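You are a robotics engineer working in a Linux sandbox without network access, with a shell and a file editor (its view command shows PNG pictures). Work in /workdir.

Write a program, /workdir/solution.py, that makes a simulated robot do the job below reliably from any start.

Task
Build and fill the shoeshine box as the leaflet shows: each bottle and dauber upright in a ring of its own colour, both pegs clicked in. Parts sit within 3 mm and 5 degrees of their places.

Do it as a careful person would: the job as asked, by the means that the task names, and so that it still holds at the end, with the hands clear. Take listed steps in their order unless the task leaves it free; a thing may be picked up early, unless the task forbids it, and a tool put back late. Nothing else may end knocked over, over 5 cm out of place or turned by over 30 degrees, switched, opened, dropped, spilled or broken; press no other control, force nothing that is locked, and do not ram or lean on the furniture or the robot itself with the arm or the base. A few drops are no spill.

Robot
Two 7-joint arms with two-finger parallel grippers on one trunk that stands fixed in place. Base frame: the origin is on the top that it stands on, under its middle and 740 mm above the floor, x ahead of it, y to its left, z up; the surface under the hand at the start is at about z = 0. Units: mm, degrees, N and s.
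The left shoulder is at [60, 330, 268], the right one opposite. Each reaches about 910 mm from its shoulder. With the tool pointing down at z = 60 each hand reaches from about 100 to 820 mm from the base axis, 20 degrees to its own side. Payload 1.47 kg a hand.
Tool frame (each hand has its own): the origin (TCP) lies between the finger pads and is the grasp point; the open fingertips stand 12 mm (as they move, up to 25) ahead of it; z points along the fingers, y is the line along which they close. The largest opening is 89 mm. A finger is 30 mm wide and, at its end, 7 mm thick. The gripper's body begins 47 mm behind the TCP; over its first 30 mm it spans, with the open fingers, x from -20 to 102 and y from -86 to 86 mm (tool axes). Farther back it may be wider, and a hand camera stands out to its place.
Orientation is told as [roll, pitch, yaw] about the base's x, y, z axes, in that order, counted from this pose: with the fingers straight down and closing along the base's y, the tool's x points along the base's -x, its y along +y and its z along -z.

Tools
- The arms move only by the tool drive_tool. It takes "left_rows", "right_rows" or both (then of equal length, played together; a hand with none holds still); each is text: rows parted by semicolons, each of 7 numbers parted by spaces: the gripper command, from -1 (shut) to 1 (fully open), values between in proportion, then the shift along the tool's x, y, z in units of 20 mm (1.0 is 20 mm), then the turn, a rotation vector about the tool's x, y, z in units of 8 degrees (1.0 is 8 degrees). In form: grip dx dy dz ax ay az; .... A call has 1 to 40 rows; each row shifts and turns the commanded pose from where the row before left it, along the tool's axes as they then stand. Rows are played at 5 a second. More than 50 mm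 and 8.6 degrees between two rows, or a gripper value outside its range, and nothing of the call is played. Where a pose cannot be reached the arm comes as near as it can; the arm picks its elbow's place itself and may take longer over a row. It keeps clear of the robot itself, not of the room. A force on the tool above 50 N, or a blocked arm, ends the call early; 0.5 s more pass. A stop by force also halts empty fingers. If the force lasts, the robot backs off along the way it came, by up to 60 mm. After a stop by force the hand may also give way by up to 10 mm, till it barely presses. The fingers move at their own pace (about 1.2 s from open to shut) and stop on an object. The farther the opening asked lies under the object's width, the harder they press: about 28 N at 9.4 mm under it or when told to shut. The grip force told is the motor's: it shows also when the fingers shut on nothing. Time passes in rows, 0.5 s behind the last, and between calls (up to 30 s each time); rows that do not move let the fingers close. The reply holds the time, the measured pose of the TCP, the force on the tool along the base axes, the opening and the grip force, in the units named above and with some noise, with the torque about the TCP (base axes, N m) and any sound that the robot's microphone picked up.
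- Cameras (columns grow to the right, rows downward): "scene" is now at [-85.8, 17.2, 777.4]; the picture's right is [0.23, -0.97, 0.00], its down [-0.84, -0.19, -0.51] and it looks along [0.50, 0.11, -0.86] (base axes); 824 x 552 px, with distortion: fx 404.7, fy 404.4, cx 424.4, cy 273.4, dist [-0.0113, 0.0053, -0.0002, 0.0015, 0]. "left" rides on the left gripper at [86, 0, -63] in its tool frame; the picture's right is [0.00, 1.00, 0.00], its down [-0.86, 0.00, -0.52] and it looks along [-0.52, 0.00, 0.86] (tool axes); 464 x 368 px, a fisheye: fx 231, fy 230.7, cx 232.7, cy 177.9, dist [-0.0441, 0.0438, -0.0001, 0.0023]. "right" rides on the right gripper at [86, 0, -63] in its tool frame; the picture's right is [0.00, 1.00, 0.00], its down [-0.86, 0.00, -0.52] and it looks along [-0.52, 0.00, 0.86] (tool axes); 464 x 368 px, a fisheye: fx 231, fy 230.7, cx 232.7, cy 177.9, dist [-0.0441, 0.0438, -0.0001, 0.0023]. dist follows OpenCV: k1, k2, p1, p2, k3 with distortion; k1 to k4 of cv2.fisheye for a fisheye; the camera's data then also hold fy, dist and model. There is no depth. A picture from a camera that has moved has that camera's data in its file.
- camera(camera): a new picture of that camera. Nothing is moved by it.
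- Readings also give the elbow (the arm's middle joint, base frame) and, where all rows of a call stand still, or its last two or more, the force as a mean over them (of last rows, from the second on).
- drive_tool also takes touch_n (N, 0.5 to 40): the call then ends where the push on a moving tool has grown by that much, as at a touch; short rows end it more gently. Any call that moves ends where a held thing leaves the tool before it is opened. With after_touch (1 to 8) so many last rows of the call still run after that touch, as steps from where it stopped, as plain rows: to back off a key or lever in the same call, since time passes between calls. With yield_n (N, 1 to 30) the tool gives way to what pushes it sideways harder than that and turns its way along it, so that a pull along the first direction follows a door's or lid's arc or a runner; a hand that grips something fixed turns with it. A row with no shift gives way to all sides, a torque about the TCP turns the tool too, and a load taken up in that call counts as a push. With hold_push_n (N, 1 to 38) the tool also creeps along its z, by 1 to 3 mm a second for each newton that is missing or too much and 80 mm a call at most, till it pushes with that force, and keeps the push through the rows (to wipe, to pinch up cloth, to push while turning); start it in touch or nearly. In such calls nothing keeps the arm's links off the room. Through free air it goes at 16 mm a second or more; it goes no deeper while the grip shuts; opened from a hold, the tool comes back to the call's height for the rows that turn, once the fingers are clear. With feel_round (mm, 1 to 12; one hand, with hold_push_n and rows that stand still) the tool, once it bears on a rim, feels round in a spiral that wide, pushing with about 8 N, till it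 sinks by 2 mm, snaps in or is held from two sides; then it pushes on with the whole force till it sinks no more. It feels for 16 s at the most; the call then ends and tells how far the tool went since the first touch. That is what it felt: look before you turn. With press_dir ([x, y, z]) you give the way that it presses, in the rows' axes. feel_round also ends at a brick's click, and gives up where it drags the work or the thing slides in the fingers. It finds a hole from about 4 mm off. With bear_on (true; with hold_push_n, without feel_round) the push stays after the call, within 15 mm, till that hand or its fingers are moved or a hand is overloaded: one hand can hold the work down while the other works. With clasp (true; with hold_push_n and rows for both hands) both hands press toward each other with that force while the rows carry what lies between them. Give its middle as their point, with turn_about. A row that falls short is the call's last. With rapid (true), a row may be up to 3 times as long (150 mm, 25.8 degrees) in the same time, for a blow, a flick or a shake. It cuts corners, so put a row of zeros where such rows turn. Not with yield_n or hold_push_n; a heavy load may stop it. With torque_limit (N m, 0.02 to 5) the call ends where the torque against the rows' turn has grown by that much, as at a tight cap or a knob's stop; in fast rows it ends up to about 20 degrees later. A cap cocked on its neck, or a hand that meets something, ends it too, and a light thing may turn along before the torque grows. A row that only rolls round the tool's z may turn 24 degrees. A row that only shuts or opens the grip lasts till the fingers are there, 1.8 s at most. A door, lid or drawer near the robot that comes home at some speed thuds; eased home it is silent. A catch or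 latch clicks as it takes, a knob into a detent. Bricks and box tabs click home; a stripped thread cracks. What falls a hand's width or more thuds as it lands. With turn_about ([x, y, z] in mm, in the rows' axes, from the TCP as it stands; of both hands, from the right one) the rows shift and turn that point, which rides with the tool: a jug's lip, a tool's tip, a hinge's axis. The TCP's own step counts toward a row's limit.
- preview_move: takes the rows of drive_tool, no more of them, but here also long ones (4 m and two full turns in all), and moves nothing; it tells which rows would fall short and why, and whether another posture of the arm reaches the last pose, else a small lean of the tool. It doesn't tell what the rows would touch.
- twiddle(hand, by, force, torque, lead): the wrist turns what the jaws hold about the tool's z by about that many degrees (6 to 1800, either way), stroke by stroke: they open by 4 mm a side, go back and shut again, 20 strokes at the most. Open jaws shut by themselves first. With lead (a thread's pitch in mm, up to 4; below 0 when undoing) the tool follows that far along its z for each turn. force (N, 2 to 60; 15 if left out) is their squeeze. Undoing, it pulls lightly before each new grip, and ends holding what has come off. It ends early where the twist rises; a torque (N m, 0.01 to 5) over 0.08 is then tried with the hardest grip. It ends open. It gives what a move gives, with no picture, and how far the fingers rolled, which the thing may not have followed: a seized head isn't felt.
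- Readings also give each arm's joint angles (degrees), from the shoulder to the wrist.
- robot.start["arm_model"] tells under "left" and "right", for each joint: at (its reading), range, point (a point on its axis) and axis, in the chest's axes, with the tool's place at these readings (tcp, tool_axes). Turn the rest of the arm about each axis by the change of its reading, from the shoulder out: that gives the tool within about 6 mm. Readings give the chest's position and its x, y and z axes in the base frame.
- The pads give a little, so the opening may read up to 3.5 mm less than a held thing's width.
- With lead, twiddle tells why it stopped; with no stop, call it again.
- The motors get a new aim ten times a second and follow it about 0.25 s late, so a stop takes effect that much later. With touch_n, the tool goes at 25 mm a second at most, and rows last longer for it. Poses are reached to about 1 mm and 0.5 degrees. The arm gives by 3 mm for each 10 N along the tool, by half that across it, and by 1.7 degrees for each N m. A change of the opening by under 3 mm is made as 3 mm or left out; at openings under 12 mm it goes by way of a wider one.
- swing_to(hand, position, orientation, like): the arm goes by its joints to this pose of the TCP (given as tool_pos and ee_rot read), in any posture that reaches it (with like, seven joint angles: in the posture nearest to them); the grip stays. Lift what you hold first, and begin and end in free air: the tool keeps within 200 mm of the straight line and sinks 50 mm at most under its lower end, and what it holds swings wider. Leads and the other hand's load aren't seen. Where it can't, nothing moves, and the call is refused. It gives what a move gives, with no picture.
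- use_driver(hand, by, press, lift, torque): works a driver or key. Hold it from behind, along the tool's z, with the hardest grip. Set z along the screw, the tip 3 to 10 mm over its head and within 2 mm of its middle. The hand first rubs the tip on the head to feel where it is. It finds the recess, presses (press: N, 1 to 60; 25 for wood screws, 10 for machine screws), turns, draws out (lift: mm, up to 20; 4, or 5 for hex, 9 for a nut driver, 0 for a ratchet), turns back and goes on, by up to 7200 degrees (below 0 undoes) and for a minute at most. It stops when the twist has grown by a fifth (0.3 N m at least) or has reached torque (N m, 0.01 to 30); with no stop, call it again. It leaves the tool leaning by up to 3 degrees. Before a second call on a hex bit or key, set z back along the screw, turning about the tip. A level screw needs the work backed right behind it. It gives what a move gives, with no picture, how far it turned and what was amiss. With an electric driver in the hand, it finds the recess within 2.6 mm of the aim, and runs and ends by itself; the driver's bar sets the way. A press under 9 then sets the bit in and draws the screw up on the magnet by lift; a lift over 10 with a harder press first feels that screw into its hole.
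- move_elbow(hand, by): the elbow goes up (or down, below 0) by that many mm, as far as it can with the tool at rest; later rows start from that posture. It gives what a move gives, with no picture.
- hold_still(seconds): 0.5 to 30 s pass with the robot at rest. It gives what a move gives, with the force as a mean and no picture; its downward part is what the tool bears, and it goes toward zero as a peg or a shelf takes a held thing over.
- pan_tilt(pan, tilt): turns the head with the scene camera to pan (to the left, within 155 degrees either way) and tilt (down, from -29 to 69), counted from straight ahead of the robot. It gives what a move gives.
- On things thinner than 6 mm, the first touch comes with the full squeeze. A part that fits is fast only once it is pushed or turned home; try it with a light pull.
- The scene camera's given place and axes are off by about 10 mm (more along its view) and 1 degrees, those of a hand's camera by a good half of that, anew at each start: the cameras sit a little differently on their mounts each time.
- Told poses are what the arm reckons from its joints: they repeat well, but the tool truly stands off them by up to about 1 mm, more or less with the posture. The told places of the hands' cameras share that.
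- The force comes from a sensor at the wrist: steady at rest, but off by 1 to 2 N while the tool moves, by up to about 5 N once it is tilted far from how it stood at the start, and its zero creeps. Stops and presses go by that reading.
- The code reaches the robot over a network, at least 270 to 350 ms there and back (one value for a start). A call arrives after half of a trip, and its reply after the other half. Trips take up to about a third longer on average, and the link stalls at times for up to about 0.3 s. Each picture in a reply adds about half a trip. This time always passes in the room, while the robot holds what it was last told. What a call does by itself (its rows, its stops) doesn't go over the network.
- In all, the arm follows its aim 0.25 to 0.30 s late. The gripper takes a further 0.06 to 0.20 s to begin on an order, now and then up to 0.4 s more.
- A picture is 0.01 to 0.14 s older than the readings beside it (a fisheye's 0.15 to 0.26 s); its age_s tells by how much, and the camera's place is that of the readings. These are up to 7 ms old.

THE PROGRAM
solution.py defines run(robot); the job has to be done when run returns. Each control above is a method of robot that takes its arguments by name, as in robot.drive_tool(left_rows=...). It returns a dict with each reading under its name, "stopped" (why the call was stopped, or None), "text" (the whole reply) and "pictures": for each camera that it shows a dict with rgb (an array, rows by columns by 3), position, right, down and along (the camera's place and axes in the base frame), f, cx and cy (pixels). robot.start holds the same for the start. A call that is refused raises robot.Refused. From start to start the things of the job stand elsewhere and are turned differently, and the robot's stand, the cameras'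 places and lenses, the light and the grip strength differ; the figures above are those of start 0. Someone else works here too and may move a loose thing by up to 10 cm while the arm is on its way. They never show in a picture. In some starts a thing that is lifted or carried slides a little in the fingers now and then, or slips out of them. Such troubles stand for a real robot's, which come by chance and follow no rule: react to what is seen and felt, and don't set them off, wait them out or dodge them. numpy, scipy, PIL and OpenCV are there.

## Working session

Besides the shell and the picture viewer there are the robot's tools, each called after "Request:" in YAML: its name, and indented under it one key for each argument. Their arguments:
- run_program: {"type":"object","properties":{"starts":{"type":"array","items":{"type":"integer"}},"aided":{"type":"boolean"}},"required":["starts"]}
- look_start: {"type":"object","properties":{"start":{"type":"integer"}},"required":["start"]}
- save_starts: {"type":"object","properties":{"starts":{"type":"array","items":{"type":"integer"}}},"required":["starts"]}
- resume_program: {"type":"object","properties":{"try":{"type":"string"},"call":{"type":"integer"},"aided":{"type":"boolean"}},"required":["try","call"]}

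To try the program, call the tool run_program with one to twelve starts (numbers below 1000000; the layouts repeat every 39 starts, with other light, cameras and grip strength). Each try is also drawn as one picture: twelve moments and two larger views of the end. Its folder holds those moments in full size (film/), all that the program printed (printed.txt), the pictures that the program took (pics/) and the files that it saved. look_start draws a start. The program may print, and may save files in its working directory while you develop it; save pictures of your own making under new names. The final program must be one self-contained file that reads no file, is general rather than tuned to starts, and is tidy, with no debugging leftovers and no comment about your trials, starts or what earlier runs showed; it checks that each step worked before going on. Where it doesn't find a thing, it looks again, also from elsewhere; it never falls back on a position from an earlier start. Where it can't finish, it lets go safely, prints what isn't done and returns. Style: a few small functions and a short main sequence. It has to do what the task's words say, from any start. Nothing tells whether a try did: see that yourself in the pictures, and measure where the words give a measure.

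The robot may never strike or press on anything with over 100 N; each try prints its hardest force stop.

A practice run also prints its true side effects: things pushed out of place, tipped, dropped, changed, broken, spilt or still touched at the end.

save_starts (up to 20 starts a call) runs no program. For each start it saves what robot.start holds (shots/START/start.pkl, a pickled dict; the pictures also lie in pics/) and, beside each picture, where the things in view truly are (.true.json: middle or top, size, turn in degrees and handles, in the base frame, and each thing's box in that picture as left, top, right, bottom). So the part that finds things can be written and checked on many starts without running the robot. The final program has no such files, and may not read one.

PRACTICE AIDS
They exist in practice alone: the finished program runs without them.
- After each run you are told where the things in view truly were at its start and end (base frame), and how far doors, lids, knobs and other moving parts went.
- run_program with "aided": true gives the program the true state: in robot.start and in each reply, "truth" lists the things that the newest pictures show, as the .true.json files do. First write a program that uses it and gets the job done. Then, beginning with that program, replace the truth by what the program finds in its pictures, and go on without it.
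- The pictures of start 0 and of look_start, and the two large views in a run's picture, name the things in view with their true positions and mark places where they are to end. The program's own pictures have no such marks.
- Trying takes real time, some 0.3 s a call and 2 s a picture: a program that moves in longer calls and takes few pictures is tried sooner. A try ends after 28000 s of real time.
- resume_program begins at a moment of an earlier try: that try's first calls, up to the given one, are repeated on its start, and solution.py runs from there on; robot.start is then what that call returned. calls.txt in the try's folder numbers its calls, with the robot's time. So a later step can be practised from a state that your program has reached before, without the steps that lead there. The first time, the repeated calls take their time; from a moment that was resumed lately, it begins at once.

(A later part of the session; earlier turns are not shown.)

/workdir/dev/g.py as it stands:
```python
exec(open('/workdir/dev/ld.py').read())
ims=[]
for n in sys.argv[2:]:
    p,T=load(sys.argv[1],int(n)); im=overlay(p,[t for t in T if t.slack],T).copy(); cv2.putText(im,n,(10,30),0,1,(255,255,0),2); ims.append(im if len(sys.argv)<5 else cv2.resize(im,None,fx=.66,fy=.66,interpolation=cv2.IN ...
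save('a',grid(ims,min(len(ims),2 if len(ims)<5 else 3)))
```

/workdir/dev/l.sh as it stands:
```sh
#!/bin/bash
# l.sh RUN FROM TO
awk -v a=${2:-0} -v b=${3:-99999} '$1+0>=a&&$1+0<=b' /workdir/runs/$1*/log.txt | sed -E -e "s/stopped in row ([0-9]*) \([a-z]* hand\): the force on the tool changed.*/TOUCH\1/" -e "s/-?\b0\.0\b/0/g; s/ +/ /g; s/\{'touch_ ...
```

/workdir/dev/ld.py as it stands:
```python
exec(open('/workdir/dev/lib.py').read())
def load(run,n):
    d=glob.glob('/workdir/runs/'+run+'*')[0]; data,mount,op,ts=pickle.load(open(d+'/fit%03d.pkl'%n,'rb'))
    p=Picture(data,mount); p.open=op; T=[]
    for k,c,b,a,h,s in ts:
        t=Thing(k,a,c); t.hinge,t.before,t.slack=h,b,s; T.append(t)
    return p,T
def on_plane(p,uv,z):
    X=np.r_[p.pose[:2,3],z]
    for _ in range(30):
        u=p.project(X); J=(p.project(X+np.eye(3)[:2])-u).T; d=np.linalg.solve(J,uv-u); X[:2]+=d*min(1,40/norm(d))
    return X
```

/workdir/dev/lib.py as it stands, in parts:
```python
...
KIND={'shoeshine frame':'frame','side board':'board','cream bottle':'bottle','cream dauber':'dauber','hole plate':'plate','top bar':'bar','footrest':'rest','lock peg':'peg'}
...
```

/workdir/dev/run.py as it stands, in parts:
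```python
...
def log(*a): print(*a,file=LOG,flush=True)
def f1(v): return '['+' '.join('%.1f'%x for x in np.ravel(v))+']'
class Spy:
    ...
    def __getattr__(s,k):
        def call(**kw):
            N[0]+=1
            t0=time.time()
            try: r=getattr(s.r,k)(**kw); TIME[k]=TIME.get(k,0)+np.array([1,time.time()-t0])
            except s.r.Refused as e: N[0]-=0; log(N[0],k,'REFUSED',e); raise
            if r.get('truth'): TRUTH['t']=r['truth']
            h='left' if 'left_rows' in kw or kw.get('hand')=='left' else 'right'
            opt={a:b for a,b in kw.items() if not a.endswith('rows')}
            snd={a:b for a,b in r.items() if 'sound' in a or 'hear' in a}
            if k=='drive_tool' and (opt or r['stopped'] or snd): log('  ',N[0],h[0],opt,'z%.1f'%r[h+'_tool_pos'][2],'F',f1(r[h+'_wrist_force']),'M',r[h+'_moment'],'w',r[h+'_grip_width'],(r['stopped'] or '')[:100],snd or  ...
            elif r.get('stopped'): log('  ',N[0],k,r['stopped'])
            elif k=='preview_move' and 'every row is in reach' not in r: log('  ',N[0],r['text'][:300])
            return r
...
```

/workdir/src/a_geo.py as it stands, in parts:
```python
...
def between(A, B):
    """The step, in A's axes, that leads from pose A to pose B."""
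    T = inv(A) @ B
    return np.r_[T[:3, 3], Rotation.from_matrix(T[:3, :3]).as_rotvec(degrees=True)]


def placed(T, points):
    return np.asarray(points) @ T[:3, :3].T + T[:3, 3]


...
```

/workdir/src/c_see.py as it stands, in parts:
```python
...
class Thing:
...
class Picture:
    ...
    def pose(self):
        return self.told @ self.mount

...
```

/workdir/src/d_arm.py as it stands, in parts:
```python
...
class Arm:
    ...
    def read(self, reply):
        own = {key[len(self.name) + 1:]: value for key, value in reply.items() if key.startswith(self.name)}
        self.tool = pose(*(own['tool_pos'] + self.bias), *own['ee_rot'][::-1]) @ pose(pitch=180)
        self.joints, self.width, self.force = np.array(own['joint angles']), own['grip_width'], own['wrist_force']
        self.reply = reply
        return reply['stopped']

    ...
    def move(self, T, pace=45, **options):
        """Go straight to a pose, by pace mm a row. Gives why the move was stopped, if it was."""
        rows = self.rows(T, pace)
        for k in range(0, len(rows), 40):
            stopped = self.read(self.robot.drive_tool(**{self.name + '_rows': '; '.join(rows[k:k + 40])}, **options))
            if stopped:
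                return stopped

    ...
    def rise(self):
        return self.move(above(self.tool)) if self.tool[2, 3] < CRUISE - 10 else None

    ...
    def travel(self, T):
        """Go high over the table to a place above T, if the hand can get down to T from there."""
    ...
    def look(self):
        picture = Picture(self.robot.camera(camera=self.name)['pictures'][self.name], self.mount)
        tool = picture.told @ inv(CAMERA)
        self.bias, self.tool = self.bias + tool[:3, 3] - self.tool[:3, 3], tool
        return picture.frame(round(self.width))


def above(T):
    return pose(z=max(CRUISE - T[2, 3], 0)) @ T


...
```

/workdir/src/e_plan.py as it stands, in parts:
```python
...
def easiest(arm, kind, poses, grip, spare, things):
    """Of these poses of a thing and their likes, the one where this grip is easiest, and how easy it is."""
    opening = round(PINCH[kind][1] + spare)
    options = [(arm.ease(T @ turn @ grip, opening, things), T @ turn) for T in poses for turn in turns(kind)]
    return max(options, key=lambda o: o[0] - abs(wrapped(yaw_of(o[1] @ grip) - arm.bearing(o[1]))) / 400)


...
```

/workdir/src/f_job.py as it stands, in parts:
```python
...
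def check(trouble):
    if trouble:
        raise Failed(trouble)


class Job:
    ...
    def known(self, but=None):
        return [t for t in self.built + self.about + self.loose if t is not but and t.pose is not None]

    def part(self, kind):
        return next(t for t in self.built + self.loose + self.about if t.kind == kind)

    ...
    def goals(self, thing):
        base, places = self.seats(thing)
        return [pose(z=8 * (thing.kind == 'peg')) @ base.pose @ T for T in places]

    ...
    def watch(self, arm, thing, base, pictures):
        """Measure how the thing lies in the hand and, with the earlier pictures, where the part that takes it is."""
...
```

```bash
cd /workdir && ls runs && ls runs/018_start0 | grep -v fit | grep -v state; cat runs/018_start0/printed.txt; W=140 dev/l.sh 018_start0 290 9999 | head -150
```

```text
002_start1
004_start2
005_start2
006_start19
007_start33
008_start24
009_start27
010_start0
010_start27
011_start11
011_start12
011_start14
011_start16
011_start18
011_start2
011_start21
011_start22
011_start32
011_start34
011_start36
011_start7
012_start18
013_start18
014_start0
015_start0
016_start0
017_start0
018_start0
018_start12
019_start0
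020_start0
021_start0
calls.txt
film
film.png
log.txt
pics
printed.txt
solution.py
peg: it has been moved
peg: it has been moved
peg: it has been moved
rest: the fingers missed it
rest: the fingers missed it
rest: the fingers missed it
rest: the fingers missed it
rest: the fingers missed it
rest: the fingers missed it
rest: the fingers missed it
rest: the fingers missed it
rest: the fingers missed it
rest: the fingers missed it
290 take left black bottle [150.1 215.0 89.0] yaw-45 lean15
 294 fit1 black bottle [0 -0.6 0 0 0 0] q0.87 err[0 0.5 0]
 294 fit1 black bottle [0 0 0 0 0 0] q0.86 err[0 0.5 -0.1]
 296 fit1 black bottle [-0.3 -0.1 -0.2 0 0 0] q0.68 err[-0.3 0.4 -0.3]
 296 fit2 black bottle [0 0.1 -0.1 0 0 0] q0.72 err[-0.3 0.5 -0.4]
 297 l t5 z88.5 F [0.5 0.2 -0.5] M [-0.03, 0.12, 0.03] w 45.6 
 298 fingers 0 -> 29.6 
299 put left black bottle
 304 fit1 black bottle [-0.5 1.0 -0.3 -0.1 0.5 -0.1] q0.68 err[-0.5 1.3 -0.3]
 304 fit1 plate [0.3 -1.5 -0.4 0 0 -0.1] q1.00 err[-0.5 0.6 0.7] 0
 306 fit1 black bottle [0.2 0.1 -0.5 0.3 0 -0.1] q0.66 err[-0.4 0.7 0.4]
 306 fit2 plate [-0.1 -0.2 -0.5 0 0 0] q0.99 err[-0.4 0.9 0.2] 0
 309 settle x3 [0.4 0.8 0.5 0 0.1 -0.3]
 310 l t5 z101.4 F [-0.5 -0.5 1.1] M [0.03, -0.06, -0.01] w 29.6 TOUCH15
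 311 fingers 37.7 -> 37.6 
312 take left red dauber [319.8 260.7 85.0] yaw-15 lean-0
 317 fit1 red dauber [-0.5 -0.5 0 0 0 0] q0.52 err[0.3 0.2 0]
 317 fit1 red dauber [-0.1 -0.1 0 0 0 0] q0.60 err[0.2 0.1 0]
 319 fit1 red dauber [-0.3 0.3 0 0 0 0] q0.78 err[-0.1 0.4 0.1]
 319 fit2 red dauber [0 0 0 0 0 0] q0.77 err[-0.1 0.4 0.1]
 320 l t5 z85.8 F [-0.1 -0.3 -0.2] M [0.03, -0.01, 0] w 32.8 
 321 fingers 0 -> 18.0 
322 put left red dauber
 326 fit1 red dauber [0.2 1.0 -0.5 0.4 0.5 0] q0.72 err[0.4 0.2 0.6]
 326 fit1 plate [-0.1 1.1 0.2 0 0 0.1] q0.99 err[0 -0.2 0.3] 0
 328 fit1 red dauber [0.3 0.1 -0.3 0.3 -0.3 0] q0.66 err[-0.4 0.7 1.0]
 328 fit2 plate [0.5 0.1 0.2 0 0 0] q0.98 err[-0.4 -0.5 0.5] 0
 331 settle x3 [-0.2 0.1 -0.2 0 0 -0.1]
 332 l t5 z98.7 F [-0.1 -0.2 0.5] M [0.03, 0.01, -0.01] w 18.0 TOUCH15
 333 fingers 25.2 -> 24.8 
334 take left blue dauber [143.8 45.4 85.0] yaw-75 lean0
 339 fit1 blue dauber [-0.4 -0.4 0 0 0 0] q0.64 err[0.3 0.1 0]
 339 fit1 blue dauber [-0.2 0 0 0 0 0] q0.60 err[0.1 0.1 0]
 341 fit1 blue dauber [-0.6 0.1 0 0 0 0] q0.66 err[-0.4 0.2 0]
 341 fit2 blue dauber [0 0 0 0 0 0] q0.68 err[-0.4 0.1 0.1]
 342 l t5 z85.4 F [-0.2 -0.4 -0.2] M [0.05, -0.02, 0] w 33.6 
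 343 fingers 0 -> 18.0 
344 put left blue dauber
 349 fit1 blue dauber [0 0.5 -0.1 0.4 0.5 0] q0.55 err[0.2 0.3 0.2]
 349 fit1 plate [-0.7 0.2 0.4 0 0 -0.1] q0.96 err[0.4 -0.4 0.9] 0
 351 fit1 blue dauber [0.1 -0.2 -0.8 0.1 0.5 0] q0.59 err[1.1 -0.2 0.7]
 351 fit2 plate [0.2 0.1 0.4 0 0 0.1] q0.94 err[0.3 -0.6 1.2] 0
 354 settle x3 [-0.2 -0.3 -1.1 0.3 -0.3 0.2]
 355 l t5 z98.6 F [-1.0 -0.5 2.7] M [-0.03, 0.08, 0] w 18.0 
 356 fingers 25.2 -> 25.6 
357 take left brown dauber [217.3 400.1 85.2] yaw30 lean15
 361 fit1 brown dauber [-0.1 -0.1 0 0 0 0] q0.96 err[0.9 0.4 0]
 361 fit1 brown dauber [0 0 0 0 0 0] q0.96 err[0.9 0.4 0]
 363 fit1 brown dauber [0.2 -0.4 0.1 0 0 0] q0.76 err[1.0 0 0.2]
 363 fit2 brown dauber [0.1 0.1 0.1 0 0 0] q0.80 err[1.1 0.1 0.3]
 364 l t5 z85.5 F [0.3 0.8 -1.4] M [-0.16, 0.12, 0.03] w 33.6 
 365 fingers 0 -> 18.0 
366 put left brown dauber
 371 fit1 brown dauber [0.1 0 0.2 0.1 -0.5 0] q0.70 err[-0.5 -0.2 -0.1]
 371 fit1 plate [0.1 -0.4 -0.7 0 0 0] q0.99 err[0.1 -0.2 0.5] 0
 373 fit1 brown dauber [0.2 0 -0.1 -0.1 -0.3 0] q0.61 err[0.5 -0.3 0.5]
 373 fit2 plate [0.1 0.4 0.1 0 0 0] q0.98 err[0.1 -0.6 0.6] 0
 376 settle x3 [0.3 0.3 -0.3 0.2 0.1 0]
 377 l t5 z98.5 F [0.1 0.5 0.4] M [-0.07, 0.11, 0.02] w 18.0 TOUCH15
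 378 fingers 25.2 -> 25.6 
379 take left black dauber [85.1 432.6 82.6] yaw75 lean30
 384 fit1 black dauber [0.2 0.4 0 0 0 0] q0.95 err[0.7 0.2 0]
 384 fit1 black dauber [0 0 0 0 0 0] q0.95 err[0.7 0.2 -0.1]
 386 fit1 black dauber [-0.1 0.2 0.3 0 0 0] q0.75 err[0.6 0.4 0.2]
 386 fit2 black dauber [0 0 0.1 0 0 0] q0.81 err[0.6 0.5 0.3]
 387 l t5 z82.8 F [-0.3 0.7 -2.4] M [-0.27, -0.01, 0.05] w 33.6 
 388 fingers 0 -> 17.6 
389 put left black dauber
 394 fit1 black dauber [-0.6 0 -0.8 0.1 1.0 0] q0.58 err[0 2.8 1.3]
 394 fit1 plate [-1.0 -0.5 -0.1 0 0 0.1] q0.96 err[0.9 0.2 0.5] 0.2
 396 fit1 black dauber [-0.2 0.1 -0.2 0.3 0.5 -0.2] q0.46 err[0.2 1.5 1.2]
 396 fit2 plate [-0.1 0 -0.2 0 0 0] q0.96 err[1.0 0.3 0.3] 0.2
 399 settle x3 [-0.1 -1.0 -0.1 -0.2 -0.3 0.2]
 400 l t5 z96.0 F [-0.6 0 -1.0] M [-0.09, -0.17, 0.05] w 17.6 TOUCH15
 401 fingers 25.2 -> 25.6 
402 take right bar [344.4 -235.4 51.0] yaw86 lean0
 411 fit1 bar [0.7 -0.1 -0.5 0 0 -0.1] q0.95 err[0.5 1.3 -0.5] -0.2
 411 fit1 bar [0 0 -0.4 0 0 0] q0.95 err[0.5 1.4 -0.9] -0.2
 413 fit1 bar [-0.3 -0.5 -0.5 0 0 -0.1] q0.82 err[1.0 1.0 -1.4] -0.2
 413 fit2 bar [0.2 0.1 0 0 0 0] q0.89 err[0.9 1.2 -1.4] -0.2
 414 r t5 z49.9 F [0 0.1 -0.6] M [-0.04, -0.03, -0.01] w 29.2 
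 415 fingers 0 -> 14.0 
416 put right bar
 420 fit1 bar [0.1 0.7 -0.7 -0.2 -0.3 0] q0.86 err[0.6 -0.1 -0.1] -0.4
 420 fit1 frame [0.4 1.8 0 0 0 0] q0.80 err[1.0 0.7 -0.2] -0.1
 422 fit1 bar [0 0.1 0.1 -0.2 0 0] q0.83 err[0.2 0.8 0.8] 0
 422 fit2 frame [-0.6 -0.1 0.6 0 0 0.3] q0.80 err[0.5 0.5 0.5] 0.3
 425 settle x3 [0.3 0.5 -0.2 0.1 -0.2 -0.2]
 426 r t5 z176.7 F [0.1 0.2 -1.2] M [-0.05, -0.02, -0.02] w 14.0 TOUCH11
 427 fingers 21.6 -> 21.2 
428 take right peg [605.7 -192.3 55.5] yaw15 lean0
 433 fit1 peg [0.4 -2.0 0 0 0 0] q0.28 err[0.1 -1.2 0]
 434 spot peg 0.59 [607.2 -190.6 0]
 434 fit1 peg [1.6 -2.4 0 0 0 0] q0.48 err[2.8 -0.1 0]
434 take FAILED it has been moved
434 take right peg [608.8 -193.1 55.5] yaw15 lean0
 439 fit1 peg [-0.1 -0.6 0 0 0 0] q0.24 err[2.8 -0.6 0]
 440 spot peg 0.58 [607.4 -190.0 0]
 440 fit1 peg [1.2 -3.2 0 0 0 0] q0.44 err[2.5 -0.3 0]
440 take FAILED it has been moved
440 take right peg [608.5 -193.3 55.5] yaw15 lean-0
 445 fit1 peg [-0.4 -0.6 0 0 0 0] q0.28 err[2.1 -0.9 0]
 446 spot peg 0.58 [606.7 -190.3 0]
 446 fit1 peg [2.4 -0.6 0 0 0 0] q0.64 err[3.1 2.1 0]
446 take FAILED it has been moved
446 take right peg [609.1 -190.9 55.5] yaw15 lean0
 451 fit1 peg [0.2 -1.3 0 0 0 0] q0.48 err[3.3 0.8 0]
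 451 fit1 peg [0.1 0.3 0 0 0 0] q0.44 err[3.3 1.0 0]
 453 fit1 peg [-2.5 0 -0.1 0 0 0] q0.96 err[0.9 1.0 -0.1]
 453 fit2 peg [-0.1 0 -0.2 0 0 0] q0.85 err[0.8 1.0 -0.3]
 454 r t5 z54.4 F [0 0.5 -0.7] M [-0.09, -0.01, -0.02] w 33.2 
 455 fingers 0 -> 18.0 
456 put right peg
 462 fit1 peg [-0.3 1.0 -0.4 0.4 -1.2 0] q0.79 err[-0.4 0.5 0.1]
 462 fit1 bar [1.3 -0.1 -0.4 0 0 0] q0.94 err[1.4 0.8 -0.5] 0
 464 fit1 peg [0 0.4 0 0.1 0.2 0] q0.72 err[1.2 0.6 0.3]
 464 fit2 bar [-0.4 -0.3 -0.9 0 0 0] q0.81 err[1.1 0.4 -1.5] 0
 467 settle x3 [-0.1 0.5 -1.1 0.2 0.4 0]
 468 r t5 z191.7 F [0.3 0.9 -3.6] M [-0.01, 0.02, -0.03] w 18.0 TOUCH9
 469 r t10 z186.0 F [-1.6 2.1 -0.6] M [0.02, 0.09, -0.03] w 18.0 TOUCH6
 470 r t26 z178.9 F [-3.5 -1.3 18.0] M [-0.05, 0.05, -0.01] w 17.6 
 471 fingers 25.8 -> 26.4 
472 take right peg [691.8 -165.2 60.1] yaw-105 lean30
 478 fit1 peg [0.2 0.3 0 0 0 0] q0.48 err[0.6 1.1 0]
 478 fit1 peg [0 0.1 0 0 0 0] q0.48 err[0.6 1.1 0]
 480 fit1 peg [-0.3 1.4 -0.1 0 0 0] q0.83 err[0.3 2.5 -0.1]
 480 fit2 peg [-0.1 -0.4 0.1 0 0 0] q0.81 err[0.3 2.1 0]
 481 r t5 z59.0 F [0.3 0.4 -1.0] M [0.01, 0, -0.01] w 33.2 
 482 fingers 0 -> 17.6 
483 put right peg
 488 fit1 peg [-0.3 1.2 -0.3 0.5 -1.4 -0.2] q0.78 err[-0.7 2.4 0.5]
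 488 fit1 bar [-1.8 1.4 0.2 0 0 0.3] q0.90 err[-1.0 1.2 -1.3] 0.2
 490 fit1 peg [0.2 0.5 -0.2 0.7 -0.3 -0.3] q0.82 err[-1.3 2.5 0.5]
 490 fit2 bar [0.2 -0.1 0.2 0 0 0] q0.90 err[-0.8 1.1 -1.1] 0.3
 493 settle x3 [0.4 0.1 0.5 -0.1 0 0.3]
 494 r t5 z207.3 F [0.1 0.4 -1.6] M [-0.01, 0.04, -0.01] w 17.6 TOUCH6
 497 fit1 peg [0.1 0.2 -0.1 -0.1 0.1 0.1] q0.83 err[-1.8 1.6 1.1]
 497 fit1 bar [0.2 0.1 0.3 0 0 0.1] q0.90 err[-0.6 1.2 -0.8] 0.3
 500 settle x3 [0.2 0.3 -0.5 0.1 -0.1 0.2]
 501 r t5 z198.1 F [0.1 0.6 -0.9] M [-0.02, 0.04, 0.01] w 17.6 TOUCH9
 502 r t10 z190.1 F [0.4 0.8 -1.5] M [0.04, -0.04, -0.02] w 17.6 TOUCH7
 503 r t26 z180.8 F [-2.5 -2.6 11.9] M [-0.08, 0.13, -0.01] w 17.6 {'heard': 'snap'}
 504 fingers 25.8 -> 25.6 
505 take right rest [465.6 -141.7 24.6] yaw100 lean0
 511 fit1 rest [-0.9 -0.1 0.5 0 0 0] q0.94 err[2.0 1.8 0.5] 0.1
 511 fit1 rest [-0.2 0 0.5 0 0 0] q0.94 err[2.0 2.0 0.9] 0.1
 513 fit1 rest [-1.4 0.5 0 0 0 -0.1] q0.77 err[2.2 3.5 1.0] 0
 513 fit2 rest [1.3 -0.2 -0.6 0 0 0] q0.82 err[2.3 2.2 0.4] -0.1
 514 r t5 z24.3 F [0.3 0.2 -0.6] M [-0.05, 0.03, -0.02] w 68.4 
 515 fingers 0 -> 56.8 
```

```bash
cd /workdir && cat dev/lib.py; cat dev/p1.py; cat truth.py; sed -n 1,8p runs/018_start0/calls.txt | cut -c1-300; tail -3 runs/018_start0/calls.txt | cut -c1-300
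```

```text
import pickle,glob,time,sys,os
for _f in sorted(glob.glob('/workdir/src/*.py')): exec(compile(open(_f).read(),_f,'exec'))
np.set_printoptions(precision=2,suppress=True,linewidth=170)
def save(name,rgb): cv2.imwrite('/workdir/v/'+name+'.png',np.ascontiguousarray(rgb[...,::-1]))
def grid(ims,n):
    h=max(i.shape[0] for i in ims); w=max(i.shape[1] for i in ims)
    ims=[np.pad(i if i.ndim==3 else np.dstack([i]*3),((0,h-i.shape[0]+2),(0,w-i.shape[1]+2),(0,0))) for i in ims]
    while len(ims)%n: ims.append(np.zeros_like(ims[0]))
    return np.vstack([np.hstack(ims[k:k+n]) for k in range(0,len(ims),n)])
KIND={'shoeshine frame':'frame','side board':'board','cream bottle':'bottle','cream dauber':'dauber','hole plate':'plate','top bar':'bar','footrest':'rest','lock peg':'peg'}
def from_truth(ts):
    return [Thing(KIND[t['name']],pose(*t['centre'][:2],t['foot_top_z'][0],t['yaw'])) for t in ts if t['name'] in KIND]
def layout(i):
    sys.path.insert(0,'/workdir'); import truth; return from_truth(truth.things(i%39))
def overlay(p,things,others=(),s=2,mask=True):
    im=cv2.resize((255*(p.rgb/255.)**.8).astype(np.uint8),None,fx=s,fy=s,interpolation=cv2.INTER_CUBIC)
    if mask:
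        c,_=cv2.findContours(cv2.resize(p.open,None,fx=s,fy=s,interpolation=0),cv2.RETR_LIST,cv2.CHAIN_APPROX_NONE); cv2.drawContours(im,c,-1,(255,255,0),1)
    for t in things:
        X,g,gap,st=p.match(t,{*things,*others},2)
        for u,a,b in zip(p.project(X),gap,st):
            cv2.circle(im,tuple(((u+.5)*s-.5).round().astype(int)),1,(0,255,0) if b>.2 and abs(a)<1 else (255,0,255),-1)
    return im[::-1,::-1]
def layout(i):
    import json; ts=[]
    for c in('scene','left','right'):
        for t in json.load(open(f'/workdir/shots/{i%39}/pics/000_{c}.true.json'))['things']:
            if not any(o['centre']==t['centre'] for o in ts): ts.append(t)
    T=from_truth(ts)
    for k in('bottle','dauber'):
        for t,c in zip([t for t in T if t.kind==k],('black','brown','red','blue')): t.colour=c
    return T
SURVEYS=sorted(glob.glob('/workdir/runs/01[01]_start*/survey.pkl'))
def num(f): return int(f.split('start')[1].split('/')[0])
exec(open('/workdir/dev/lib.py').read())
class Fake: pass
def leaflet(i):
    return None
for i in map(int,sys.argv[1:]) if sys.argv[1:] else range(39):
    r=Fake(); r.start=pickle.load(open(f'/workdir/shots/{i}/start.pkl','rb')); arms=[Arm(r,'left',1),Arm(r,'right',-1)]
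    T=layout(i); F=T[[t.kind for t in T].index('frame')].pose; t0=time.time(); s=''
    def of(k): return [t for t in T if t.kind==k]
    P=[None]
    def S(t):
        k=t.kind
        if k=='board': c=[F@pose(0,y,12) for y in(-68,68)]
        if k=='plate': c=[F@pose(0,0,37.5,a) for a in(0,180)]
        if k in RING_Y: c=[of('plate')[0].pose@pose(RING_X[COLOURS.index(t.colour)],RING_Y[k],-25.5)]
        if k=='bar': c=[F@pose(0,0,126.5)]
        if k=='peg': c=[F@pose(x,0,121.5+8) for x in(-134,134)]
        if k=='rest': c=[of('plate')[0].pose@pose(z=112.5)]
        return [x for x in c if not any(norm(o.pose[:3,3]-x[:3,3])<1 for o in of(k))]
    for k in('board','plate','bottle','dauber','bar','peg','rest'):
        todo=of(k); n=0
        while todo:
            n+=1
            (w,arm,G),t=max(((plan(arms,t,S(t),T),t) for t in todo),key=lambda o:o[0][0]); seats_=S(t); relay=arm is None
            if relay:
                (w,arm,G),t=max(((plan(arms,t,free_spots(t,T),T),t) for t in todo),key=lambda o:o[0][0]); seats_=free_spots(t,T)
                if arm is None or n>9: s+=' FAIL(%s)'%t; todo.remove(t); continue
            g=inv(t.pose)@G; lean=np.degrees(np.arcsin(-G[2,0])); 
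            e,t.pose=easiest(arm,k,seats_,g,NARROW,[o for o in T if o is not t])
            if relay or w<9 or abs(lean)>1: s+=' %s%s%s:%.0f'%('RELAY-' if relay else '',k[:3],arm.name[0].upper(),w)+('/l%.0f'%lean if abs(lean)>1 else '')+('/o%.0f'%abs(g[0,3]) if k in('board','bar') and abs(g[0,3])>15 else '')
            if not relay: todo.remove(t)
    print(i,'%.0fs'%(time.time()-t0),s,flush=True)
import json,glob
def things(i):
    out=[]
    for c in ('scene','left','right'):
        for t in json.load(open(f'/workdir/shots/{i}/pics/000_{c}.true.json'))['things']:
            if not any(o['name']==t['name'] and o['centre']==t['centre'] for o in out): out.append(t)
    return out
1 0.9 s drive_tool
2 5.0 s swing_to
3 6.5 s swing_to
4 6.8 s preview_move
5 8.0 s drive_tool
6 11.8 s swing_to
7 13.9 s swing_to
8 14.3 s preview_move
617 976.0 s swing_to
618 976.3 s preview_move
619 978.4 s drive_tool
```

```bash
cd /workdir && ls runs/018_start0 | grep state | tr '\n' ' '; echo; ls runs/018_start12 | grep state | tr '\n' ' '; echo; grep -E "^[0-9]+ (take|put)" runs/018_start0/log.txt | head -24 | cut -c1-80; W=130 dev/l.sh 018_start0 30 75; tail -1 runs/018_start0/log.txt
```

```text
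state035.pkl state045.pkl state109.pkl state119.pkl state155.pkl state170.pkl state223.pkl state232.pkl state245.pkl state254.pkl state267.pkl state277.pkl state290.pkl state299.pkl state312.pkl state322.pkl state334.pkl state344.pkl state357.pkl state366.pkl state379.pkl state389.pkl state402.pkl state416.pkl state428.pkl state434.pkl state440.pkl state446.pkl state456.pkl state472.pkl state483.pkl state505.pkl state516.pkl state526.pkl state536.pkl state547.pkl state558.pkl state569.pkl state580.pkl state591.pkl state602.pkl state613.pkl 
state035.pkl state043.pkl state054.pkl state069.pkl state072.pkl state074.pkl state083.pkl state163.pkl 
35 take right board [291.0 -239.3 57.0] yaw90 lean0
45 put right board
109 take right board [240.9 -239.2 57.0] yaw90 lean0
119 put right board
155 take left plate [463.0 364.0 36.0] yaw-3 lean-0
170 put left plate
223 take left red bottle [261.0 484.7 88.8] yaw45 lean-0
232 put left red bottle
245 take left brown bottle [262.1 592.5 88.8] yaw45 lean-0
254 put left brown bottle
267 take left blue bottle [232.9 239.2 88.8] yaw-30 lean0
277 put left blue bottle
290 take left black bottle [150.1 215.0 89.0] yaw-45 lean15
299 put left black bottle
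312 take left red dauber [319.8 260.7 85.0] yaw-15 lean-0
322 put left red dauber
334 take left blue dauber [143.8 45.4 85.0] yaw-75 lean0
344 put left blue dauber
357 take left brown dauber [217.3 400.1 85.2] yaw30 lean15
366 put left brown dauber
379 take left black dauber [85.1 432.6 82.6] yaw75 lean30
389 put left black dauber
402 take right bar [344.4 -235.4 51.0] yaw86 lean0
416 put right bar
 35 spot leaflet 0.23 [655.0 100.0 0]
35 take right board [291.0 -239.3 57.0] yaw90 lean0
 40 fit1 board [0 -0.3 -0.1 0 0 -0.2] q1.00 err[1.3 0.7 -0.1] 0
 40 fit1 board [0 0 -0.1 0 0 0] q1.00 err[1.3 0.7 -0.2] 0
 42 fit1 board [0.1 -0.4 -0.6 0 0 -0.1] q1.00 err[1.7 0.7 -0.8] 0
 42 fit2 board [-0.1 0.1 -0.5 0 0 0] q1.00 err[1.6 0.7 -1.3] 0
 43 r t5 z55.7 F [-0.1 0 -0.2] M [0.01, -0.03, 0.01] w 23.6 
 44 fingers 0 -> 8.0 
45 put right board
 50 fit1 board [-0.1 0.4 -0.6 0.2 -0.1 0.3] q0.99 err[-0.8 0.2 -0.3] -0.2
 50 fit1 frame [-0.2 0.2 0.2 0 0 -0.1] q0.66 err[0.6 0.9 0.2] 0.3
 52 r t6 z119.3 F [-0.2 0.3 -0.8] M [-0.04, -0.04, 0.01] w 8.0 
 54 fit1 board [-0.1 0 -0.3 0 0 0] q0.85 err[-0.4 -0.1 -0.1] 0.2
 54 fit1 frame [0.1 -0.4 0.3 0 0 0] q0.63 err[0.8 0.6 0.6] 0.3
 57 settle x3 [-0.5 -0.2 -0.2 0.1 0 -0.4]
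 58 r t5 z110.3 F [-0.4 0.3 -0.9] M [-0.04, -0.01, 0.02] w 8.0 TOUCH6
 61 fit1 board [-0.1 0 0 0 -0.2 0] q0.83 err[-0.9 0 -0.4] -0.3
 61 fit1 frame [1.3 -0.3 0.2 0 0 0.3] q0.59 err[1.1 0.7 0.7] -0.4
 64 settle x3 [-0.4 0.1 0.2 0.3 0.2 -0.3]
 65 r t5 z110.3 F [-1.3 -0.4 0.2] M [-0.06, 0.03, 0.07] w 8.0 TOUCH6
 68 fit1 board [-0.1 0 0 0 0.1 0] q0.88 err[-0.5 -0.6 -1.0] -0.2
 68 fit1 frame [1.0 -0.2 -0.2 0 0 0.3] q0.66 err[1.0 0.8 0.5] -0.1
 71 settle x3 [-0.1 0 0.3 0 0.1 -0.1]
 72 r t5 z110.7 F [-0.1 -0.4 0.1] M [-0.08, 0.12, 0.06] w 8.0 TOUCH5
 75 fit1 board [-0.1 0 0 0 0.1 -0.1] q0.84 err[-1.1 0.4 0.1] 0.4
 75 fit1 frame [1.8 -0.1 0.2 0 0 0.5] q0.63 err[0.8 0.2 0.8] 0.4
END 619 real 1025 {'drive_tool': array([395.  , 687.01]), 'swing_to': array([ 68.  , 126.07]), 'preview_move': array([46.  , 19.54]), 'camera': array([110. , 169.1])}
```

```bash
cd /workdir
cat >> dev/run.py <<'E'
def resumed(robot,name,n):
    b,a,l,arms=pickle.load(open('/workdir/runs/%s/state%03d.pkl'%(name,n),'rb')); spy=Spy(robot); N[0]=n
    spy.start=dict(robot.start,arm_model={'left':arms[0]['model'],'right':arms[1]['model']}); job=Job(spy); JOB[0]=job
    def mk(k,c,T,h): t=Thing(k,T,c); t.hinge=h; return t
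    job.built,job.about,job.loose=[[mk(*x) for x in g] for g in(b,a,l)]
    for arm,d in zip(job.arms,arms): vars(arm).update(d); arm.read(spy.start)
    return job
def truth_of(kind,near):
    return min([o for o in TRUTH['t'] if KIND.get(o['name'])==kind],key=lambda o:norm(np.subtract(o['centre'],near[:3,3])))
E
sed -i "s/if 'sound' in a or 'hear' in a/if a=='heard'/" dev/run.py
cat > solution.py <<'E'
exec(open('/workdir/dev/run.py').read())
def run(robot):
    job=resumed(robot,'018_start0',45); arm=job.arms[1]; thing=[t for t in job.loose if not np.allclose(t.hinge,np.eye(4))][0]; base=job.part('frame')
    ease,T=easiest(arm,'board',job.goals(thing),inv(arm.held),NARROW,job.known(thing)); seat=inv(base.pose)@T
    place=pose(yaw=0 if seat[1,3]>0 else 180)@pose(0,68,12); turn=inv(place)@seat
    check(arm.travel(T@inv(arm.held)))
    for err in [(0,0,0),(2.5,0,0),(0,1.8,0),(0,-1.8,0),(0,0,.7),(-2.5,1,-.6),(2,-1,.6),(0,0,0)]:
        log(N[0],'TRIAL',err)
        job.watch(arm,thing,base,[])
        def over(*a): return base.pose@place@pose(err[0],err[1],0,err[2])@pose(*a)@turn@inv(arm.held)
        def where(): 
            S=inv(base.pose@place@pose(err[0],err[1],0,err[2]))@arm.tool@arm.held@inv(turn); return between(np.eye(4),S)
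        arm.move(over(0,-30,145,15)); arm.move(over(0,-30,57,15),5,touch_n=6)
        arm.move(over(0,-5,55,0,0,-7),4)
        arm.move(over(0,-5,44,0,0,-7),2,touch_n=3); log(N[0],'landed',f1(where())); z=where()[2]
        arm.move(over(0,2.5,z,0,0,-7),.6,hold_push_n=4,press_dir=(-arm.tool[2,:3]).tolist()); log(N[0],'swept',f1(where())); z=where()[2]
        arm.move(over(0,2,z),2)
        arm.move(over(0,2,-3),4,touch_n=8); log(N[0],'down',f1(where()))
        arm.look(); o=truth_of('board',T); f=truth_of('frame',T); log(N[0],'truth',f1(placed(inv(pose(*f['centre'][:2],0,f['yaw'])),o['centre'])),o['foot_top_z'],'frame',f['centre'],f['yaw'])
        arm.move(pose(z=60)@arm.tool,6); arm.move(pose(z=10)@over(0,-30,57,15),6); arm.rise(); arm.move(above(over(0,0,0)))
E
```

```text
(no output)
```

Request:
resume_program:
  try: "018_start0"
  call: 45
  aided: true

```text
start 0: the program ran to its end; ended at 317 s after 108 calls; force stops 0; side effects: shine side is still touched; picture: runs/022_start0/film.png
truly, at the start (base frame, mm): shoeshine frame middle [387.0, 82.0, 75.0], turned -164.0 degrees; side board middle [240.0, -240.0, 31.0], turned -90.0 degrees; side board middle [290.0, -240.0, 31.0], turned -90.0 degrees; cream bottle middle [145.0, 219.0, 44.0], turned -123.0 degrees; cream dauber middle [81.0, 419.0, 43.0], turned -116.0 degrees; cream bottle middle [262.0, 592.0, 44.0], turned -174.0 degrees; cream dauber middle [210.0, 396.0, 43.0], turned -168.0 degrees; cream bottle middle [261.0, 484.0, 44.0], turned -58.0 degrees; cream dauber middle [319.0, 260.0, 43.0], turned 26.0 degrees; cream bottle middle [233.0, 239.0, 44.0], turned 123.0 degrees; cream dauber middle [143.0, 45.0, 43.0], turned 85.0 degrees; hole plate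 middle [469.0, 362.0, 16.0], turned -93.0 degrees; top bar middle [344.0, -236.0, 19.0], turned -94.0 degrees; footrest middle [463.0, -163.0, 14.0], turned -80.0 degrees; lock peg middle [692.0, -164.0, 21.0], turned 108.0 degrees; lock peg middle [606.0, -193.0, 21.0], turned 79.0 degrees
truly, at the end (base frame, mm): shoeshine frame middle [425.0, 48.0, 75.0], turned -175.0 degrees; side board middle [240.0, -240.0, 31.0], turned -90.0 degrees; side board middle [432.0, 14.0, 267.0], turned -158.0 degrees; cream bottle middle [145.0, 219.0, 44.0], turned -123.0 degrees; cream dauber middle [81.0, 419.0, 43.0], turned -116.0 degrees; cream bottle middle [262.0, 592.0, 44.0], turned -174.0 degrees; cream dauber middle [210.0, 396.0, 43.0], turned -168.0 degrees; cream bottle middle [261.0, 484.0, 44.0], turned -58.0 degrees; cream dauber middle [319.0, 260.0, 43.0], turned 26.0 degrees; cream bottle middle [233.0, 239.0, 44.0], turned 123.0 degrees; cream dauber middle [143.0, 45.0, 43.0], turned 85.0 degrees; hole plate middle [469.0, 362.0, 16.0], turned -93.0 degrees; top bar middle [344.0, -236.0, 19.0], turned -94.0 degrees; footrest middle [463.0, -163.0, 14.0], turned -80.0 degrees; lock peg middle [692.0, -164.0, 21.0], turned 108.0 degrees; lock peg middle [606.0, -193.0, 21.0], turned 79.0 degrees
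```

```bash
cd /workdir && W=150 dev/l.sh 022 0 9999 | grep -v "fit1 board" | grep -v " t6 "
```

```text
49 TRIAL (0, 0, 0)
 50 fit1 frame [-0.2 0.5 0.6 0 0 -0.1] q0.66 err[0.4 1.2 0.6] 0.3
 54 r t3 z115.7 F [-0.9 -0.7 -1.1] M [-0.02, 0.01, -0.04] w 8.0 TOUCH4
54 landed [0.3 -4.2 51.9 -6.9 0 -0.1]
 55 r {'hold_push_n': 4, 'press_dir': [-0.006981260297961428, 0.12186637353521469, 0.9925219639917435] z110.0 F [-3.0 0.9 2.0] M [0, 0.03, 0.02] w 8.0
55 swept [-0.1 1.9 46.2 -7.0 -0.1 0.1]
 57 r t8 z62.8 F [-4.5 -0.1 4.2] M [-0.05, 0.13, 0.23] w 8.0 
57 down [-0.2 1.9 -1.2 -0.2 0 0.1]
58 truth [-1.0 69.0 38.0] [13.0, 63.0] frame [388.0, 82.0, 75.0] -164.0
62 TRIAL (2.5, 0, 0)
 63 fit1 frame [0.7 -1.2 -0.4 0 0 0.1] q0.68 err[0.4 1.2 0.2] 0.4
 67 r t3 z112.5 F [0.5 0.4 0] M [0.02, -0.12, -0.03] w 8.0 TOUCH5
67 landed [-0.8 -4.6 49.8 -6.8 0 0]
 68 r {'hold_push_n': 4, 'press_dir': [-0.008726535498373818, 0.11839945984619787, 0.9929276990226049] z106.8 F [1.5 3.1 1.6] M [0.1, 0.08, -0.03] w 8
68 swept [-0.6 0.5 44.1 -7.5 0.1 0]
 70 r t8 z63.0 F [0.4 1.9 0.1] M [0.05, 0.01, -0.08] w 8.0 TOUCH12
70 down [0.8 2.5 0 0.2 -0.1 -0.2]
71 truth [0.9 68.4 38.0] [13.0, 63.0] frame [388.0, 80.0, 75.0] -164.0
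75 TRIAL (0, 1.8, 0)
 76 fit1 frame [-1.7 -1.2 0.1 0 0 -0.3] q0.68 err[0.1 2.6 0.3] 0.1
 80 r t3 z113.0 F [-0.2 0 -0.2] M [-0.08, 0.08, 0.02] w 8.0 TOUCH5
80 landed [0.7 -5.6 50.3 -6.7 0.1 0.2]
 81 r {'hold_push_n': 4, 'press_dir': [-0.01047178411624567, 0.11493084841597884, 0.9933182983413754] z107.4 F [-4.2 2.7 1.6] M [0.14, 0.04, 0.06] w 8
81 swept [-0.9 0.8 44.8 -7.5 0.1 0.3]
 83 r t8 z63.1 F [0.2 0.2 0] M [0.07, -0.13, 0.04] w 8.0 TOUCH12
83 down [-0.4 3.2 0.2 0.1 -0.1 -0.2]
84 truth [-0.3 67.7 38.0] [13.0, 63.0] frame [389.0, 75.0, 75.0] -164.0
88 TRIAL (0, -1.8, 0)
 89 fit1 frame [1.3 -5.0 0.2 0 0 -0.1] q0.67 err[0.7 1.1 0.4] 0
 93 r t3 z116.9 F [-1.2 -0.3 -0.5] M [-0.07, -0.02, -0.04] w 8.0 TOUCH3
93 landed [0.5 -4.6 55.1 -7.0 -0.1 -0.1]
 94 r {'hold_push_n': 4, 'press_dir': [-0.006981260297961431, 0.11840108288531487, 0.9929413102375372] z106.4 F [0.1 0.5 -0.9] M [-0.05, 0.01, 0.02] w
94 swept [-0.2 2.2 44.6 -7.0 -0.1 0]
 96 r t8 z62.9 F [0 -0.1 0.5] M [-0.03, -0.06, 0.03] w 8.0 TOUCH12
96 down [0.5 2.3 0.9 0 -0.1 0.1]
97 truth [0.6 67.4 38.0] [13.0, 63.0] frame [390.0, 75.0, 75.0] -164.0
101 TRIAL (0, 0, 0.7)
 102 fit1 frame [0.6 0 -0.3 0 0 0.1] q0.68 err[0.3 1.4 0.2] 0.1
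 106 r t3 z112.1 F [-1.0 0 -0.6] M [-0.05, -0.05, -0.01] w 8.0 TOUCH5
106 landed [0.1 -4.6 50.0 -7.2 -0.1 -0.1]
 107 r {'hold_push_n': 4, 'press_dir': [-0.006981260297961431, 0.12186637353521472, 0.9925219639917436] z108.6 F [-1.5 2.9 0.2] M [0.04, 0.16, -0.22] 
107 swept [-0.2 1.0 46.5 -7.2 0 -0.3]
 109 r t8 z63.0 F [-0.2 0.3 0.5] M [-0.06, 0.01, -0.02] w 8.0 TOUCH13
109 down [-0.2 3.1 0.6 0.4 -0.1 0.2]
110 truth [-0.1 68.0 38.0] [13.0, 63.0] frame [391.0, 73.0, 75.0] -163.0
114 TRIAL (-2.5, 1, -0.6)
 115 fit1 frame [0.4 -2.4 -0.1 0 0 0.8] q0.67 err[0.3 1.2 0.1] -0.1
 119 r t3 z124.5 F [-1.6 -0.7 0.8] M [-0.09, -0.13, 0.24] w 8.0 TOUCH3
119 landed [0.8 -8.1 62.2 -6.9 0.5 2.0]
 120 r {'hold_push_n': 4, 'press_dir': [-0.019197442399689544, 0.11664923609672692, 0.9929876202266373] z124.8 F [-4.1 4.0 4.1] M [0.06, -0.17, 0.38] 
120 swept [-0.1 -2.2 62.5 -7.2 0.4 0.5]
 122 r t8 z123.1 F [-1.9 0.9 -1.3] M [0, -0.18, 0.12] w 8.0 TOUCH3
122 down [-0.3 5.4 60.5 0.2 0 -0.5]
123 truth [-3.1 48.7 101.0] [29.0, 172.0] frame [408.0, 52.0, 75.0] -173.0
127 TRIAL (2, -1, 0.6)
 128 fit1 frame [9.2 -0.8 -0.4 0 0 1.8] q0.23 err[-7.7 24.1 -0.3] 11.7
 132 r t3 z116.3 F [-0.6 1.1 -0.8] M [-0.11, -0.08, 0.25] w 8.0 TOUCH2
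132 landed [0.9 -5.9 55.5 -6.7 0.2 0.5]
 133 r {'hold_push_n': 4, 'press_dir': [-0.05582150499316369, 0.11821934859812187, 0.9914172407202398] z110.9 F [-4.1 1.8 3.3] M [-0.07, 0.12, 0.21] w
133 swept [0.2 1.5 50.2 -7.2 -0.4 -0.4]
 135 r t8 z110.6 F [-0.9 -0.5 1.4] M [-0.13, 0.22, -0.02] w 8.0 TOUCH2
135 down [-0.3 4.4 49.4 -0.2 -0.5 -0.8]
136 truth [-4.5 43.7 88.0] [12.0, 163.0] frame [415.0, 50.0, 75.0] -174.0
140 TRIAL (0, 0, 0)
 141 fit1 frame [6.5 1.2 0 0 0 1.5] q0.21 err[-8.9 29.3 -0.3] 14.2
 145 r t3 z112.0 F [-2.3 0.9 0.1] M [-0.05, -0.02, 0.21] w 8.0 TOUCH5
145 landed [0.8 -6.2 50.6 -6.8 0.1 0.4]
 146 r {'hold_push_n': 4, 'press_dir': [-0.05582150499316369, 0.11994951717247256, 0.9912093991233079] z110.6 F [-5.3 3.4 3.4] M [0, 0.26, 0.23] w 8.0
146 swept [1.5 -0.4 49.4 -7.8 -0.6 0.1]
 148 r t8 z110.1 F [-2.1 0 -0.3] M [-0.01, 0.02, -0.02] w 8.0 TOUCH3
148 down [-0.4 5.4 48.3 -0.1 -0.3 -1.0]
149 truth [-6.6 39.7 88.0] [12.0, 163.0] frame [425.0, 48.0, 75.0] -175.0
```

```bash
cd /workdir && W=150 dev/l.sh 022 0 9999 | grep -E " t6 |fit1 board" | head -14; sed -n '47,62p' runs/022_start0/calls.txt | tr '\n' ';'
```

```text
 50 fit1 board [-0.1 0.5 -0.5 0.1 0 0.3] q0.98 err[0.1 0.5 -0.8] 0
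 52 r t6 z121.6 F [0 0.3 -0.6] M [-0.03, -0.01, 0.01] w 8.0 
 63 fit1 board [-0.1 0 -0.3 0.1 -0.1 0] q0.95 err[-0.4 -0.3 -1.2] 0.3
 65 r t6 z118.9 F [0 0.3 -0.9] M [-0.04, -0.03, 0.01] w 8.0 
 76 fit1 board [-0.1 0 -0.2 0.1 0 0] q0.93 err[-0.5 -0.2 0] 0.4
 78 r t6 z119.6 F [0.1 0.2 -0.7] M [-0.01, -0.01, 0] w 8.0 
 89 fit1 board [-0.1 0 -0.2 0.1 0 0] q1.00 err[-0.6 -0.4 0.1] 0
 91 r t6 z119.6 F [-0.1 0.2 -1.0] M [-0.02, -0.04, 0] w 8.0 
 102 fit1 board [-0.1 0 0 0 0 0] q0.95 err[-0.6 0 -0.3] 0.3
 104 r t6 z119.4 F [0.2 0.1 -1.0] M [0, -0.01, -0.01] w 8.0 
 115 fit1 board [-0.1 0 0 0 0 0] q0.94 err[-0.5 0.6 -0.3] 0
 117 r t6 z184.0 F [0.2 0.1 -0.9] M [-0.01, 0, 0] w 8.0 TOUCH7
 128 fit1 board [-0.2 -1.9 -0.4 -0.4 -2.4 1.1] q0.40 err[-3.2 0.9 44.0] -1.7
 130 r t6 z117.8 F [0.1 0.4 -1.0] M [-0.05, -0.02, -0.01] w 8.0 
47 92.5 s swing_to;48 92.8 s preview_move;49 94.0 s drive_tool;50 94.3 s camera;51 96.2 s drive_tool;52 100.7 s drive_tool;53 103.2 s drive_tool;54 104.8 s drive_tool;55 108.1 s drive_tool;56 109.8 s drive_tool;57 113.2 s drive_tool;58 113.6 s camera;59 116.8 s drive_tool;60 118.8 s drive_tool;61 120.6 s drive_tool;62 122.1 s drive_tool;
```

```bash
cd /workdir; python3 dev/g.py 018_start0 433 464 513 50
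```

```text
(no output)
```

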